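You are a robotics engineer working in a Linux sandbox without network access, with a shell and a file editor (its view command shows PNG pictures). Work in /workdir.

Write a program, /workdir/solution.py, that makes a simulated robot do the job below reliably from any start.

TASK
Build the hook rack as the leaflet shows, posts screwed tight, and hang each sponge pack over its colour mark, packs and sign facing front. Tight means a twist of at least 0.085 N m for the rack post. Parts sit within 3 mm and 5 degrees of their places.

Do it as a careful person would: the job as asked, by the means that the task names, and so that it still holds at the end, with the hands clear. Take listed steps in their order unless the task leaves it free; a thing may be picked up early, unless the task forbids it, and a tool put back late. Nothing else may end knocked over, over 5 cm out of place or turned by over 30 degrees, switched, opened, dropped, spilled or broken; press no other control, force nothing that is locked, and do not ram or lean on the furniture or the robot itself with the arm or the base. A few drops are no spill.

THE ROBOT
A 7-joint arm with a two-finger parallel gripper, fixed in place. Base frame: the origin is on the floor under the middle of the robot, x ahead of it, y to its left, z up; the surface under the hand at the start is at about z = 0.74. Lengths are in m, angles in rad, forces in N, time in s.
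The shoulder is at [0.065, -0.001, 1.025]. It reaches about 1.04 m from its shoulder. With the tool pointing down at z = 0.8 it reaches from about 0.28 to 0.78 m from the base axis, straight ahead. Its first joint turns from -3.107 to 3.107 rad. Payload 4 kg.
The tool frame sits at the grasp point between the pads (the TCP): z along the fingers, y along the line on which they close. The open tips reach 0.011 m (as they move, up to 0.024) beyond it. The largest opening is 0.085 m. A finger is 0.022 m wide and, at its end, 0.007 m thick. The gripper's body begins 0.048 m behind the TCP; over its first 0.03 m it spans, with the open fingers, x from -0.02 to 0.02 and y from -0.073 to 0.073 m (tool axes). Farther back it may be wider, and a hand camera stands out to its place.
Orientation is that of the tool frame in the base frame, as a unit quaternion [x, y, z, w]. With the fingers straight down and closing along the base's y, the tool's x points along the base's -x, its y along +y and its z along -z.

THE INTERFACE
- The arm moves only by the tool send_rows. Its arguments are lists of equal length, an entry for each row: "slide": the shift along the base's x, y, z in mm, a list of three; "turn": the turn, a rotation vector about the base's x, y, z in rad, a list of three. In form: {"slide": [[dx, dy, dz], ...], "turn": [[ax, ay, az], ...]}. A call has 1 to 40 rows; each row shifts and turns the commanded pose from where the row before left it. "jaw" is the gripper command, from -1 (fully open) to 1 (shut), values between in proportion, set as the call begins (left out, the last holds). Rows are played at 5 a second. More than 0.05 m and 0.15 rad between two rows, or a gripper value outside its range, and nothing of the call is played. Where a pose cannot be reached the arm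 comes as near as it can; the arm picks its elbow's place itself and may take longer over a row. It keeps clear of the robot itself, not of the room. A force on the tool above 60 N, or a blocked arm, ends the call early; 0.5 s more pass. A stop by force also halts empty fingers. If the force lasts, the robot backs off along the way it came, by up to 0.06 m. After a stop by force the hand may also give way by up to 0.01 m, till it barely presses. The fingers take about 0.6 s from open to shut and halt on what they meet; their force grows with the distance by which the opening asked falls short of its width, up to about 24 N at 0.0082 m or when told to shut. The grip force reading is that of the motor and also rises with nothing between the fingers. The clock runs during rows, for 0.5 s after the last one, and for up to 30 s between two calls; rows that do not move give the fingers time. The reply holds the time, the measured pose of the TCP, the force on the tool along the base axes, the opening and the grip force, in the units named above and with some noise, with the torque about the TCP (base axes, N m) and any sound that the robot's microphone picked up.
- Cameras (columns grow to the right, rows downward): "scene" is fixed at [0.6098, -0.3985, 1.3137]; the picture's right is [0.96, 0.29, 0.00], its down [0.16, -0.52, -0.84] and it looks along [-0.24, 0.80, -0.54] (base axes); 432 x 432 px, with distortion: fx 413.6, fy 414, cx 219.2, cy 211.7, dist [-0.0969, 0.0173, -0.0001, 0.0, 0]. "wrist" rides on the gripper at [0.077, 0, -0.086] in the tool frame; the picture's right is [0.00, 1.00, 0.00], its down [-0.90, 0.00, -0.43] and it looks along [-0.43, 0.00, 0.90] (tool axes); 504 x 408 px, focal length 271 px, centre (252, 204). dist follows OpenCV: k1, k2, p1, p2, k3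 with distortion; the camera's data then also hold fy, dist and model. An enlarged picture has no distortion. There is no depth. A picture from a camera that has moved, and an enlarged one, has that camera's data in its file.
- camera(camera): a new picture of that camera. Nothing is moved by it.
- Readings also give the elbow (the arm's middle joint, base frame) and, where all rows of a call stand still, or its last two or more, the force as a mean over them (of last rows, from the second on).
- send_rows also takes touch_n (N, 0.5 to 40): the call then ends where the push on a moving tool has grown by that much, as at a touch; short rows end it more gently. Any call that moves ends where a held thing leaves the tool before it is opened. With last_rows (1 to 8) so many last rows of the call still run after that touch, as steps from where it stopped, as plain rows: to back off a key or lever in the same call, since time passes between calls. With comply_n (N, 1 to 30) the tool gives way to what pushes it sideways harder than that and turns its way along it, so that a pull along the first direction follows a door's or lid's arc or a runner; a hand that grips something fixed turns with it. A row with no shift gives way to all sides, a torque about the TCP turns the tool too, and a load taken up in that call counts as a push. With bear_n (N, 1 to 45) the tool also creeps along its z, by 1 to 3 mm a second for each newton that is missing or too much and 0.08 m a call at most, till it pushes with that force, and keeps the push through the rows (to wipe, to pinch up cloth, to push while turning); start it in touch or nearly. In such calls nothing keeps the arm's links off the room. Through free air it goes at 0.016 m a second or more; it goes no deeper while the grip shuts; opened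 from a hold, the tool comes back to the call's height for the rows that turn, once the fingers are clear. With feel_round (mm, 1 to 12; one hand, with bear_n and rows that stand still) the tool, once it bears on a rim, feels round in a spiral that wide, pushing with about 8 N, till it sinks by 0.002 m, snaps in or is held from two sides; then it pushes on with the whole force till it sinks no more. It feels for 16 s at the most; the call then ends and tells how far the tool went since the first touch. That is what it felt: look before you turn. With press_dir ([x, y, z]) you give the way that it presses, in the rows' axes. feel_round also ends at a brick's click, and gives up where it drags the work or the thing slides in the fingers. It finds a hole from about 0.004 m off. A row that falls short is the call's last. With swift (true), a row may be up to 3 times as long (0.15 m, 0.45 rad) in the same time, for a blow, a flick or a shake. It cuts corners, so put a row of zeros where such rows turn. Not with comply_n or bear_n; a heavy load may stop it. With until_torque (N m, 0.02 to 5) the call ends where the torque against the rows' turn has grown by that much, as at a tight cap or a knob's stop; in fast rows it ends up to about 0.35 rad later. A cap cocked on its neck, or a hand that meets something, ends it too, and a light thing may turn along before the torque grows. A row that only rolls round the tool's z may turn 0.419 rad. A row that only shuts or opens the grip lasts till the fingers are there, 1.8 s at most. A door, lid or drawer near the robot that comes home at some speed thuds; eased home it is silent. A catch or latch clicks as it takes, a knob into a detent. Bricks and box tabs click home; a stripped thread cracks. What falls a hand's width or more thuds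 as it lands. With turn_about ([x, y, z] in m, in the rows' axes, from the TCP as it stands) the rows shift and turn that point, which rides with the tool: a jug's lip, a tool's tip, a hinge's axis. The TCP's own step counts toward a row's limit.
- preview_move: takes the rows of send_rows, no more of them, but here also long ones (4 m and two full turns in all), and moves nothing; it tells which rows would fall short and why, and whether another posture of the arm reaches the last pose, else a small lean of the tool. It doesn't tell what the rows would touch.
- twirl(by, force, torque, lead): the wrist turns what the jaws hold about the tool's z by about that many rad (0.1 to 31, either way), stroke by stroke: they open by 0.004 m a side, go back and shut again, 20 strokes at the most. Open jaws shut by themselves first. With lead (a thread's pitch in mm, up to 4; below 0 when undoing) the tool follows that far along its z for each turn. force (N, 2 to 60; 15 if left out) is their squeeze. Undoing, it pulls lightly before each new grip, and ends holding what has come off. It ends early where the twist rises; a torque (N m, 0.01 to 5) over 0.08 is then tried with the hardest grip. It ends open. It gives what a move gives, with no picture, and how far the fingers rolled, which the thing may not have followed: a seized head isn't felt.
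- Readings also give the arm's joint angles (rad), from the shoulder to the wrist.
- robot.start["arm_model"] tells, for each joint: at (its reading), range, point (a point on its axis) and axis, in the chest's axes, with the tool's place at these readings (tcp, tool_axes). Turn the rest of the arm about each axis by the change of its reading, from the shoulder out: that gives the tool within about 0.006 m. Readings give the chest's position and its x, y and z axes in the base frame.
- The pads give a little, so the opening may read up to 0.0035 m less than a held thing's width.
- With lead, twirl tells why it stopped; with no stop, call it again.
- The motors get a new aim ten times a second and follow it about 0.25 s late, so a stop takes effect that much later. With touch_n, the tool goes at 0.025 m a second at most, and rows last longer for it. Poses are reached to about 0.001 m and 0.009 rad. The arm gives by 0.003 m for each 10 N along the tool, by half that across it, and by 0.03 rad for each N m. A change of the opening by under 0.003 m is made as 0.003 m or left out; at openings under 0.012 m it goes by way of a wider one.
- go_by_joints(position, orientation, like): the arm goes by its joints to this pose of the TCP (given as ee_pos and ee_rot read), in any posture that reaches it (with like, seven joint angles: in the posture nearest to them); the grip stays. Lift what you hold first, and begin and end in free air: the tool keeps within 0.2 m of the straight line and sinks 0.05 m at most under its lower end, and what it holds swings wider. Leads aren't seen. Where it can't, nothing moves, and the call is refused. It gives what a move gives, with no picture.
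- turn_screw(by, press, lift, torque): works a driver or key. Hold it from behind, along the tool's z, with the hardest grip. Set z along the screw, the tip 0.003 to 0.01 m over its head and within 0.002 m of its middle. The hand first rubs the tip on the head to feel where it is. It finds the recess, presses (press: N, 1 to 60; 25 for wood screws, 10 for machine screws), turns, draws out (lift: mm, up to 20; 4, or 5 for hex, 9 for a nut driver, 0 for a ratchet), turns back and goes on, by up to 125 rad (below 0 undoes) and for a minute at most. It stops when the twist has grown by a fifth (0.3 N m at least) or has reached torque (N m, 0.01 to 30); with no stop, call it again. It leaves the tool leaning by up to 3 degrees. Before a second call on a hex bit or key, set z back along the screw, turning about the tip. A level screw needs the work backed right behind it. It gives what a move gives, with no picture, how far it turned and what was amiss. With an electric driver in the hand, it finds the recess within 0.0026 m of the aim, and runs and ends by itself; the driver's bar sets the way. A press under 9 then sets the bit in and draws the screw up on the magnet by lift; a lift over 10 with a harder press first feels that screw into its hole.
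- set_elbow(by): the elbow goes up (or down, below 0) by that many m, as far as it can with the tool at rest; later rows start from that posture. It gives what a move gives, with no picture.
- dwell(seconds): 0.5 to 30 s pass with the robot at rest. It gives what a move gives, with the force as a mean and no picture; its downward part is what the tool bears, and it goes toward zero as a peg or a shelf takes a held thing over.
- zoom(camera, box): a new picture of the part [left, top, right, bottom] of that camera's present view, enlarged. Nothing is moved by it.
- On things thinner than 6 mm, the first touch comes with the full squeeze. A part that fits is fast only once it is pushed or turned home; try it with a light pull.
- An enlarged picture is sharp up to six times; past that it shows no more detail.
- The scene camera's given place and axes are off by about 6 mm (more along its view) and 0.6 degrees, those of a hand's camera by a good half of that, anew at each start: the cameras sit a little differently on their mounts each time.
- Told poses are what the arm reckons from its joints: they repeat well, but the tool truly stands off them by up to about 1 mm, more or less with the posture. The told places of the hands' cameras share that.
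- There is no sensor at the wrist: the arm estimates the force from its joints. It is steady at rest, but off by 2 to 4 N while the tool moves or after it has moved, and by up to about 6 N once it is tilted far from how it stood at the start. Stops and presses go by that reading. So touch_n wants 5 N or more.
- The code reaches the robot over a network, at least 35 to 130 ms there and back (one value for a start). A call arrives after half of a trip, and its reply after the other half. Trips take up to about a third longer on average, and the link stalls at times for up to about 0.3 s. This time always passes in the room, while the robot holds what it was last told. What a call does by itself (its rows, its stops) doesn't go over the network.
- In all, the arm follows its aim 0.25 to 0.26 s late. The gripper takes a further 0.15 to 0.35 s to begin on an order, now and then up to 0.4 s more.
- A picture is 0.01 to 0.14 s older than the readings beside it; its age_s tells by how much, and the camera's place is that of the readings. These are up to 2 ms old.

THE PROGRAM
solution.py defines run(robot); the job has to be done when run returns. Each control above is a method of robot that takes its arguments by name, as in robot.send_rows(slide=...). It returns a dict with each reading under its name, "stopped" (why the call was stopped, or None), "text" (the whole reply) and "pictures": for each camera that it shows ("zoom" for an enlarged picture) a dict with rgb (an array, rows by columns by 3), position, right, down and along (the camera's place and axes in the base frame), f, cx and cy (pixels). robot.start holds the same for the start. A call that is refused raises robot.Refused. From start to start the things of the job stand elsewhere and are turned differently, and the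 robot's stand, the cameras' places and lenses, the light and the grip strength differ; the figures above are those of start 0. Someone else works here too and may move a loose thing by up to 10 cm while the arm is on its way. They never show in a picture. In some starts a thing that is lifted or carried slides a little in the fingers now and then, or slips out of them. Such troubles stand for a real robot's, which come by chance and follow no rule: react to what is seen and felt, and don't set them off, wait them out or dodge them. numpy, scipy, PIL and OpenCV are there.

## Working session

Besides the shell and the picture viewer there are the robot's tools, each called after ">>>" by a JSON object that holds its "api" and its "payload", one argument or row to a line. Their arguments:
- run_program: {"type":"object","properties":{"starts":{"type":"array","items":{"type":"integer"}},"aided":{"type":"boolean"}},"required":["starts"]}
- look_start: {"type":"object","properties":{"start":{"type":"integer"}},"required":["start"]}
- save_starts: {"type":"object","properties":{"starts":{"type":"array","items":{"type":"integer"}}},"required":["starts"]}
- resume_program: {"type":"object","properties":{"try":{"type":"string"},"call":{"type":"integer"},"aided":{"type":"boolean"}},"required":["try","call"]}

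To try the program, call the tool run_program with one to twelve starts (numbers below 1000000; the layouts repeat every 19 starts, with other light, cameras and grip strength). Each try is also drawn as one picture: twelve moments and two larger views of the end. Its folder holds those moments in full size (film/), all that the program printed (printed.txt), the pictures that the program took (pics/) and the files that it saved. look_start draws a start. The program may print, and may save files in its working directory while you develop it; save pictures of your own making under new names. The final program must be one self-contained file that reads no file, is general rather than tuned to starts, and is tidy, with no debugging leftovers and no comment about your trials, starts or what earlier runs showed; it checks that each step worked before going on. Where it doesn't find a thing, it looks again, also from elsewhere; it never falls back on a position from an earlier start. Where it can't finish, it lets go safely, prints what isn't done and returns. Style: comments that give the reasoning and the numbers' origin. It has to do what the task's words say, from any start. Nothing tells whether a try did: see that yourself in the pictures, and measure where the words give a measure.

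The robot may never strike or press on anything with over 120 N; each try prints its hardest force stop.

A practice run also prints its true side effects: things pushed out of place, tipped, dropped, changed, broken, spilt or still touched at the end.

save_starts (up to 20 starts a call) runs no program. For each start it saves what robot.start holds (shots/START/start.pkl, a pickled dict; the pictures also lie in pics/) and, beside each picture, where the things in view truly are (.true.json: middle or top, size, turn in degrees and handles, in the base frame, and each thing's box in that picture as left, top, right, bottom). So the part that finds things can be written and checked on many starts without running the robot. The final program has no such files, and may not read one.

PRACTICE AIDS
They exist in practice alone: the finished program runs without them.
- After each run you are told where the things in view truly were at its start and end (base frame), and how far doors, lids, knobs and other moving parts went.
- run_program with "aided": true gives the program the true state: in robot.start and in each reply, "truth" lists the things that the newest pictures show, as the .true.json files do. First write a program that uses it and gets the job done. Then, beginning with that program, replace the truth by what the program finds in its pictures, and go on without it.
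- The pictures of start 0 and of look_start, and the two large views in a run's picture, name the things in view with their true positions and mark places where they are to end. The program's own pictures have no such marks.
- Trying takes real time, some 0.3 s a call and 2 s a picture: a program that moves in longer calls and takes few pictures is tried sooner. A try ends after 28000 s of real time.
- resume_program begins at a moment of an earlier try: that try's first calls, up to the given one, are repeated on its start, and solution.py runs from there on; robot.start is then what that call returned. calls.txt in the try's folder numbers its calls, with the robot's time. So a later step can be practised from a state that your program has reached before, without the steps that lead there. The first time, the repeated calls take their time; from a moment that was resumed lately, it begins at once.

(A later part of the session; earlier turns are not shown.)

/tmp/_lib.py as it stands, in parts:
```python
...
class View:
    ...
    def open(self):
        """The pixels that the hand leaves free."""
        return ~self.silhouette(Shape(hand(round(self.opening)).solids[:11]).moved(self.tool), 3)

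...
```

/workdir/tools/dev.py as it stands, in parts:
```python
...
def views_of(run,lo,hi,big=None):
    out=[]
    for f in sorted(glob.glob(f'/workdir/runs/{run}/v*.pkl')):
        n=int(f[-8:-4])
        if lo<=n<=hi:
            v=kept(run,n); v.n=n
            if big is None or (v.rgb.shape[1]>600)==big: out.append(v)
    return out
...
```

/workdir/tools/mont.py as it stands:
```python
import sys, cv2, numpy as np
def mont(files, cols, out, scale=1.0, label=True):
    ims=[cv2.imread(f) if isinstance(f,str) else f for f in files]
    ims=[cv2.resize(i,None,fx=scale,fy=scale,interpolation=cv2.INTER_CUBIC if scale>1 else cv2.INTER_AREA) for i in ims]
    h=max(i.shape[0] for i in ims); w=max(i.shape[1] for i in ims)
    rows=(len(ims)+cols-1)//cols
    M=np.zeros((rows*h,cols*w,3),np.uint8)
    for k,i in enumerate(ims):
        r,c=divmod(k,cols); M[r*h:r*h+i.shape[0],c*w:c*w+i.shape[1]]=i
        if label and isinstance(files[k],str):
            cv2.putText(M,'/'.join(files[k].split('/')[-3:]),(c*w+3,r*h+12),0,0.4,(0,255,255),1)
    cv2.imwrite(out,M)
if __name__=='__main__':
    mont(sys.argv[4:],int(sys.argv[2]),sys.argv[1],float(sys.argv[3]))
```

View /workdir/view/a.png

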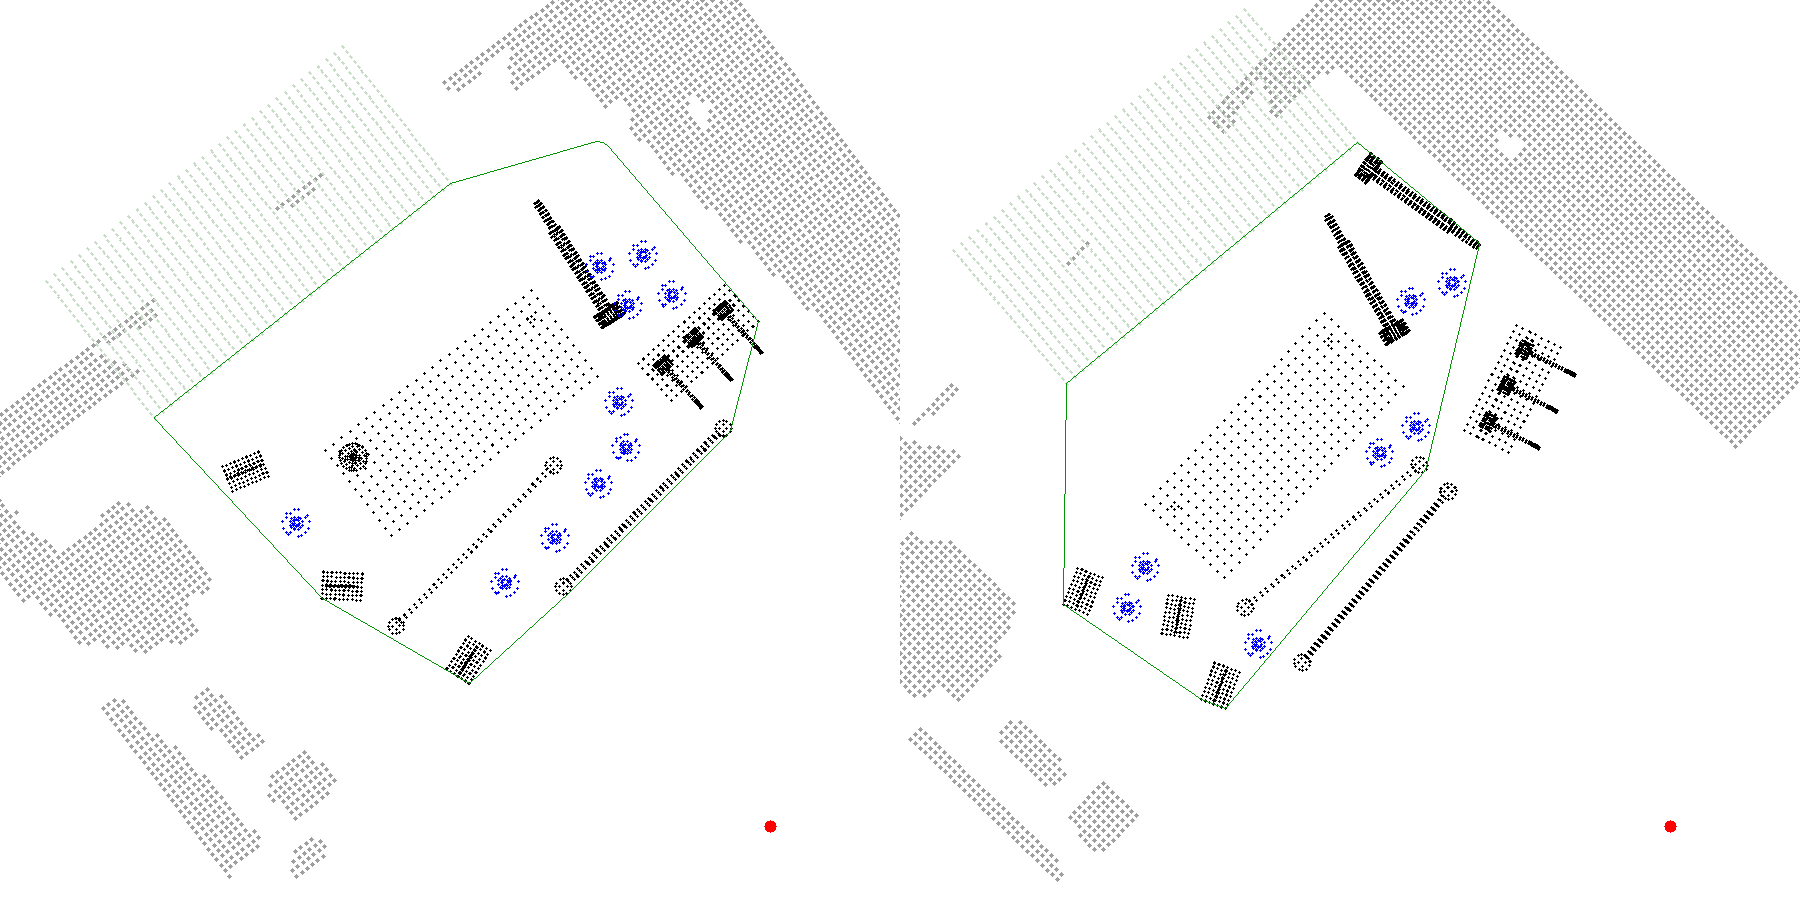

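```bash
cd /workdir && awk -F'[][]' '$2>=165 && $2<=262' runs/020_start12/log.txt | cut -c1-200 | grep -v '^\[[0-9]*\] \(hover\|elbow\)'; echo; awk -F'[][]' '$2>=350 && $2<=500' runs/020_start15/log.txt | cut -c1-330 | grep -v '^\[[0-9]*\] \(hover\|elbow\)'
```

```text
[166] close post [692.1 233.5 755.1] yaw 171.8 z[-0.13 -0.99 -0.07] 0.6 [-9.18  0.84 -0.59]
[166] plan post True inf None
[166] plan post False 3.33 (14, 30, array([ 0.  , -0.87, -0.5 ]), array([616.98,  -0.73,   1.01,   1.88]), array([549.44,  -0.87,   1.39,  -0.51]))
[174] closed 13.700000000000001 32.5 [0.3 0.5 0.5]
[175] stopped [684.8 166.5 798.8] [ 0.   0.4 -0.1] 0.0 stopped in row 6: the held thing left the tool; the commanded pose is now the measured one None
[175] TROUBLE the arm stopped: stopped in row 6: the held thing left the tool; the commanded pose is now the measured one
[187] close post [681.1 227.9 741.1] yaw -6.1 z[0.02 0.07 1.  ] 0.07 [-10.43  -0.22   0.91]
[187] stock sign435,272,766:0.85 bar375,237,749:0.79 pack225,366,785:0.74 pack501,585,784:0.70 pack309,504,784:0.72 holder564,75,760:0.79 hook558,55,771:0.57 hook515,70,770:0.59 hook600,41,771:0.57 po
[187] SNAP 1 2 time 456.1
[193] close post [680.7 232.5 755.3] yaw -5.5 z[-0.09 -0.99 -0.07] 0.58 [-0.23  0.05  0.39]
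[193] plan post True inf None
[193] plan post False 3.07 (14, 30, array([ 0.  , -0.77, -0.64]), array([593.82,  -0.96,   1.01,   2.2 ]), array([449.61,  -1.28,   0.93,  -0.53]))
[200] closed 14.0 32.8 [-0.6 -0.9  0.8]
[202] hold [ 0.39 -0.02 -0.43] [-0.11 -0.04  0.14] 0.59
[205] hold [ 0.49  0.12 -0.36] [-0.14  0.05  0.13] 0.72
[206] stopped [559.8 130.7 810.4] [-1.1 -0.5  1.5] 14.0 stopped in row 15: the force on the tool changed by as much as was asked; the commanded po None
[215] close post [564.3 146.3 739.7] yaw 164.9 z[-0.  0.  1.] 0.55 [ 0.04 -0.39 -1.12]
[215] plan post True 0.01 (14, 30, array([ 0.,  0., -1.]), array([544.18,   0.  ,   0.96,  -0.02]), array([643.2 ,   0.  ,   1.22,  -0.04]))
[222] closed 14.0 32.6 [ 0.1 -0.9  0.1]
[223] stopped [564.1 146.5 884.3] [ 1.1 -1.2  1.2] 7.9 stopped in row 6: the force on the tool passed its limit at 60 N (the readings are from af None
[223] TROUBLE the arm stopped: stopped in row 6: the force on the tool passed its limit at 60 N (the readings are from after the stop); the commanded pose is now the measured one
[225] stopped [663.4 163.5 884.5] [ 0.3 -0.6 -0.3] 7.9 stopped in row 9: the force on the tool changed by as much as was asked; the commanded pos None
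[227] SNAP 1 3 time 551.2
[234] close post [661.4 162.  758.6] yaw 105.0 z[ 0. -0.  1.] 0.34 [-2.05 -1.51 -5.44]
[234] plan post True 0.01 (14, 30, array([ 0.,  0., -1.]), array([644.15,  -0.  ,   1.24,  -0.  ]), array([643.2 ,   0.  ,   1.22,  -0.04]))
[241] closed 13.700000000000001 32.8 [ 1.8  0.5 -0.2]
[243] hold [0.12 0.11 8.53] [-0.06  1.25 -0.  ] 0.34
[246] hold [0.05 0.12 9.07] [-0.52  0.57 -0.  ] 0.07
[246] TROUBLE the post doesn't lie in the fingers as it should
[248] missed [1.59 1.74 4.79] [ 0.01 -0.   -0.  ] [0.344, 0.897, 0.209, 0.935, -0.175, 1.34, 0.093]
[248] TROUBLE the arm fell short of a pose
[251] stopped [661.8 169.3 884.9] [ 0.1 -1.4 -1.2] 7.9 stopped in row 12: the force on the tool changed by as much as was asked; the commanded po None
[253] SNAP 1 5 time 594.7
[260] close post [663.7 170.6 740.3] yaw 105.3 z[-0.  0.  1.] 0.57 [  2.81   0.9  -15.62]
[260] plan post True 0.01 (14, 30, array([ 0.,  0., -1.]), array([643.64,   0.  ,   1.21,  -0.01]), array([643.2 ,   0.  ,   1.22,  -0.04]))

[354] closed 42.9 15.2 [-0.5  2.   1.9]
[356] hold [-0.2  -0.09 -1.96] [-0.12  0.06  0.15] 0.56
[358] INJECT pack [-26. -73. 159.]
[358] stopped [447.8 304.5 898. ] [-2.8  1.7  1. ] 56.300000000000004 test drop None
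[358] TROUBLE the arm stopped: test drop
[370] close pack [454.6 309.4 740.4] yaw -17.4 z[-0.12 -0.03  0.99] 0.08 [1.92 4.09 0.08]
[370] stock pack372,556,784:0.77 pack250,363,785:0.79 holder580,55,759:0.82 sign381,244,746:0.80 pack355,261,737:0.40
[370] SNAP 6 3 time 849.1
[401] stock pack372,556,784:0.77 pack250,363,784:0.76 holder581,55,760:0.84 sign382,245,746:0.78 pack355,261,737:0.40
[434] stock pack372,556,785:0.75 pack250,363,784:0.71 holder581,55,760:0.83 sign382,244,746:0.77 pack355,261,737:0.40
[466] stock pack372,556,785:0.78 pack251,363,785:0.80 holder581,55,760:0.83 sign382,245,747:0.75 pack355,261,737:0.40
[499] stock pack372,556,784:0.77 pack250,363,784:0.78 holder581,55,760:0.83 sign382,245,747:0.79 pack355,261,737:0.40
```

```bash
cd /workdir && awk -F'[][]' '$2>=515 && $2<=660' runs/020_start18/log.txt | cut -c1-200 | grep -v '^\[[0-9]*\] \(elbow\)'; grep -h "left the tool" runs/0*/log.txt | grep -v TROUBLE | cut -c1-130 | tail -20
```

```text
[516] closed 43.2 13.6 [1.3 0.9 0.3]
[518] hold [-0.74 -0.21  0.07] [-0.25 -0.    0.05] 0.67
[520] hold [-0.91 -0.39  0.29] [-0.29  0.07 -0.04] 0.71
[521] rack [-0.27 -0.39  0.01] 0.01 0.64
[523] INJECT pack [ -0. -33. 131.]
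[523] stopped [479.2 384.4 870.3] [ 0.8 -1.3 -1.7] 56.4 test drop None
[523] short 0.0 35.28 [ 0.8 -1.3 -1.7]
[532] rack [0.23 0.37 0.08] 0.08 0.61
[532] CHECK middle pack [ 1.85 -3.28 16.85] [-5.66 -2.56  0.17] 17.3 0.15 1179.3
[541] CHECK middle pack [-2.7  -0.91  7.92] [-7.12 -4.35  1.23] 8.4 0.15 1187.8
[541] TROUBLE the middle pack isn't in its place
[551] close pack [498.9 404.1 802. ] yaw -46.5 z[0.07 0.13 0.99] 0.14 [-0.57  0.93  0.99]
[551] stock pack192,400,784:0.69 holder602,153,760:0.76 sign451,312,765:0.71 pack478,382,797:0.69
[551] SNAP 7 6 time 1200.2
[557] close pack [477.7 381.9 752.1] yaw 133.7 z[-0.  0.  1.] 0.68 [-0.14 -0.16  0.11]
[557] plan pack True 0.56 (44, 60, array([ 0.  ,  0.26, -0.97]), array([491.  ,  -0.01,   0.49,   0.03]), array([536.36,  -0.  ,   0.67,   0.  ]))
[560] hover 15 [477.6 381.9 752.2] yaw -46.0 z[-0.  0.  1.] 0.49
[562] hover 0 [477.8 382.1 752.3] yaw -46.2 z[-0.  0.  1.] 0.63
[564] closed 43.2 15.7 [0.2 1.2 0.2]
[566] hold [-0.64 -0.2   1.27] [ 0.06  0.07 -0.05] 0.64
[568] hold [-0.83 -0.22  1.76] [ 0.04  0.25 -0.04] 0.67
[569] rack [-0.12 -0.37 -0.12] -0.02 0.68
[571] INJECT pack [  0. -23. 127.]
[571] stopped [487.3 391.2 866. ] [-0.7 -1.3 -0.4] 56.4 test drop None
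[571] short 0.0 19.52 [-0.7 -1.3 -0.4]
[580] rack [0.04 0.45 0.07] 0.07 0.62
[580] CHECK middle pack [-0.03 -1.23 -2.08] [ 4.62 -0.   -0.15] 2.4 0.17 1241.0
[589] CHECK middle pack [-0.97 -0.63 -2.55] [ 8.95 -0.62  4.93] 2.8 0.15 1249.6
[589] TROUBLE the middle pack isn't in its place
[599] close pack [509.2 412.5 790.6] yaw -42.1 z[-0.12 -0.1   0.99] 0.14 [0.01 0.06 0.04]
[599] stock pack192,400,784:0.69 holder602,153,759:0.76 sign451,312,765:0.71 pack480,404,762:0.43
[599] SNAP 7 7 time 1262.2
[605] close pack [505.4 372.6 772.2] yaw 15.1 z[-0.65  0.75 -0.13] 0.19 [-4.16  2.47  4.44]
[605] stock pack192,400,784:0.69 holder602,153,759:0.76 sign451,312,765:0.69 pack465,391,766:0.44
[614] close pack [443.1 405.6 793.4] yaw 42.8 z[ 0.54 -0.4  -0.74] 0.3 [ 2.85 -3.18 -6.1 ]
[614] stock pack192,400,784:0.69 holder602,153,760:0.73 sign451,312,765:0.72
[645] stock pack192,400,784:0.65 holder602,153,760:0.73 sign452,312,766:0.68
[651] TROUBLE no room to look from
[109] stopped [557.2 275.5 923. ] [-0.1 -0.4  0.2] 0.0 stopped in row 14: the held thing left the tool; the commanded pose is now 
[113] stopped [519.3 419.7 856.1] [-0.8 -0.7 -2.6] 0.0 stopped in row 31: the held thing left the tool; the commanded pose is now 
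[209] stopped [298.3 238.1 799.4] [ 0.4 -0.5 -1.9] 0.0 stopped in row 7: the held thing left the tool; the commanded pose is now t
[431] stopped [456.8 194.3 957.6] [ 0.5  0.1 -1.1] 0.0 stopped in row 8: the held thing left the tool; the commanded pose is now t
[317] stopped [383.2 444.1 930.1] [-0.4 -0.2  0.7] 40.0 stopped in row 9: the held thing left the tool; the commanded pose is now 
[421] stopped [577.  357.4 867.4] [ 0.9  1.  -1.4] 40.0 stopped in row 30: the held thing left the tool; the commanded pose is now
[492] stopped [492.5 513.3 852.7] [-0.5  0.8 -0.2] 40.0 stopped in row 11: the held thing left the tool; the commanded pose is now
[275] stopped [324.4 471.7 841.2] [ 0.1  0.5 -1. ] 39.5 stopped in row 8: the held thing left the tool; the commanded pose is now 
[388] stopped [468.  243.7 870.4] [-1.8  1.   1.2] 40.300000000000004 stopped in row 17: the held thing left the tool; the command
[175] stopped [684.8 166.5 798.8] [ 0.   0.4 -0.1] 0.0 stopped in row 6: the held thing left the tool; the commanded pose is now t
[174] stopped [309.8 384.5 800. ] [ 0.2  0.  -3.7] 0.0 stopped in row 6: the held thing left the tool; the commanded pose is now t
```

```bash
cd /workdir && cat > /tmp/t2.py <<'E'
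exec(open('/workdir/tools/dev.py').read())
V=views_of('020_start15',359,371); print([(v.n,v.rgb.shape) for v in V])
W=views_of('020_start8',434,476); print([(v.n,v.rgb.shape) for v in W][:12])
a=[cv2.resize(v.rgb[:,:,::-1],(504,408)) for v in V[::2][:3]]
b=[cv2.resize(v.rgb[:,:,::-1],(504,408)) for v in W[:6:2]]
cv2.imwrite('/workdir/view/a.png',np.vstack([np.hstack(a),np.hstack(b)]))
E
python /tmp/t2.py; awk -F'[][]' '$2>=416' runs/020_start8/log.txt | cut -c1-250 | grep -v '^\[[0-9]*\] \(elbow\)'; ls runs/020_start15/snap* runs/020_start8/snap*
```

```text
[(363, (408, 504, 3)), (364, (408, 504, 3)), (366, (408, 504, 3)), (367, (408, 504, 3)), (369, (408, 504, 3)), (370, (408, 504, 3))]
[(434, (408, 504, 3)), (436, (408, 504, 3)), (437, (408, 504, 3)), (439, (408, 504, 3)), (440, (408, 504, 3)), (443, (408, 504, 3)), (444, (408, 504, 3)), (446, (408, 504, 3)), (447, (408, 504, 3)), (449, (408, 504, 3)), (450, (408, 504, 3)), (452, (408, 504, 3))]
[416] INJECT hook [-68.  32. 195.]
[416] stopped [447.7 523.2 934. ] [-0.5  0.8 -0.4] 24.8 test drop None
[416] TROUBLE the arm stopped: test drop
[428] close hook [438.5 533.1 762.7] yaw -31.0 z[-0.23 -0.04  0.97] 0.11 [-0.18  3.5   1.32]
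[428] stock pack342,650,785:0.67 pack321,584,785:0.72 pack219,492,785:0.62 holder588,207,760:0.68 sign329,347,746:0.78 hook289,417,757:0.31 hook430,509,760:0.45 hook416,510,756:0.44
[428] SNAP 3 7 time 1020.4
[434] close hook [417.1 536.7 760.8] yaw -68.2 z[-0.99 -0.13  0.01] 0.62 [-0.76 -0.1   0.16]
[434] plan hook True inf None
[434] plan hook False inf None
[434] plan hook False inf None
[440] close hook [400.2 534.8 760.6] yaw 142.5 z[ 0.64  0.77 -0.01] 0.56 [0.55 0.   1.06]
[440] plan hook False inf None
[440] plan hook False inf None
[440] TROUBLE there is no way to grip the hook
[441] SNAP 3 8 time 1057.4
[447] close hook [313.2 401.5 759.9] yaw -125.0 z[0.46 0.49 0.74] 0.14 [-2.09 -1.3  -1.52]
[447] stock pack342,650,785:0.67 pack321,584,785:0.72 pack219,492,785:0.62 holder588,207,760:0.68 sign330,347,747:0.71 hook429,509,760:0.62 hook417,510,757:0.56 hook345,504,771:0.47
[456] close hook [344.3 482.1 804.8] yaw -139.1 z[-0.61  0.54  0.58] 0.21 [ -3.43 -10.47   6.62]
[456] stock pack342,650,785:0.67 pack321,584,785:0.72 pack219,492,784:0.65 holder588,207,760:0.68 sign329,347,746:0.73 hook429,509,760:0.62 hook417,510,757:0.44 hook397,326,760:0.39
[465] close hook [358.9 332.7 735.5] yaw 58.7 z[-0.48  0.59  0.65] 0.21 [-13.36  -1.65 -10.44]
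[465] stock pack342,650,785:0.67 pack321,584,785:0.72 pack219,492,784:0.65 holder588,207,760:0.68 sign330,347,747:0.73 hook429,509,760:0.62 hook417,510,757:0.44 hook508,335,742:0.45
[474] close hook [529.4 318.1 742.2] yaw -46.2 z[-0.75 -0.67 -0.01] 0.6 [ 7.98  9.5  -3.67]
[474] plan hook True inf None
[474] plan hook False inf None
[474] plan hook False inf None
[474] TROUBLE there is no way to grip the hook
[474] SNAP 99 9 time 1109.3
[476] TRUE bar[0,36,141]y0t0 hook[-70,7,137]y0t3 hook[-78,2,18]y-171t90 hook[-70,9,19]y-34t90 pack[-198,-21,45]y-21t0 pack[-233,39,45]y-11t0 pack[-197,-158,45]y1t0 sign[-16,-173,7]y9t101 post[126,35,91]y-166t0 post[-125,36,91]y-115t0
runs/020_start15/snap0.pkl
runs/020_start15/snap1.pkl
runs/020_start15/snap1_1.pkl
runs/020_start15/snap2_1.pkl
runs/020_start15/snap3_1.pkl
runs/020_start15/snap4_1.pkl
runs/020_start15/snap5_1.pkl
runs/020_start15/snap6_1.pkl
runs/020_start15/snap6_2.pkl
runs/020_start15/snap6_3.pkl
runs/020_start15/snap6_4.pkl
runs/020_start15/snap6_5.pkl
runs/020_start15/snap99_6.pkl
runs/020_start8/snap0.pkl
runs/020_start8/snap0_1.pkl
runs/020_start8/snap0_2.pkl
runs/020_start8/snap1_2.pkl
runs/020_start8/snap1_3.pkl
runs/020_start8/snap1_4.pkl
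runs/020_start8/snap2_4.pkl
runs/020_start8/snap3_4.pkl
runs/020_start8/snap3_5.pkl
runs/020_start8/snap3_6.pkl
runs/020_start8/snap3_7.pkl
runs/020_start8/snap3_8.pkl
runs/020_start8/snap99_9.pkl
```

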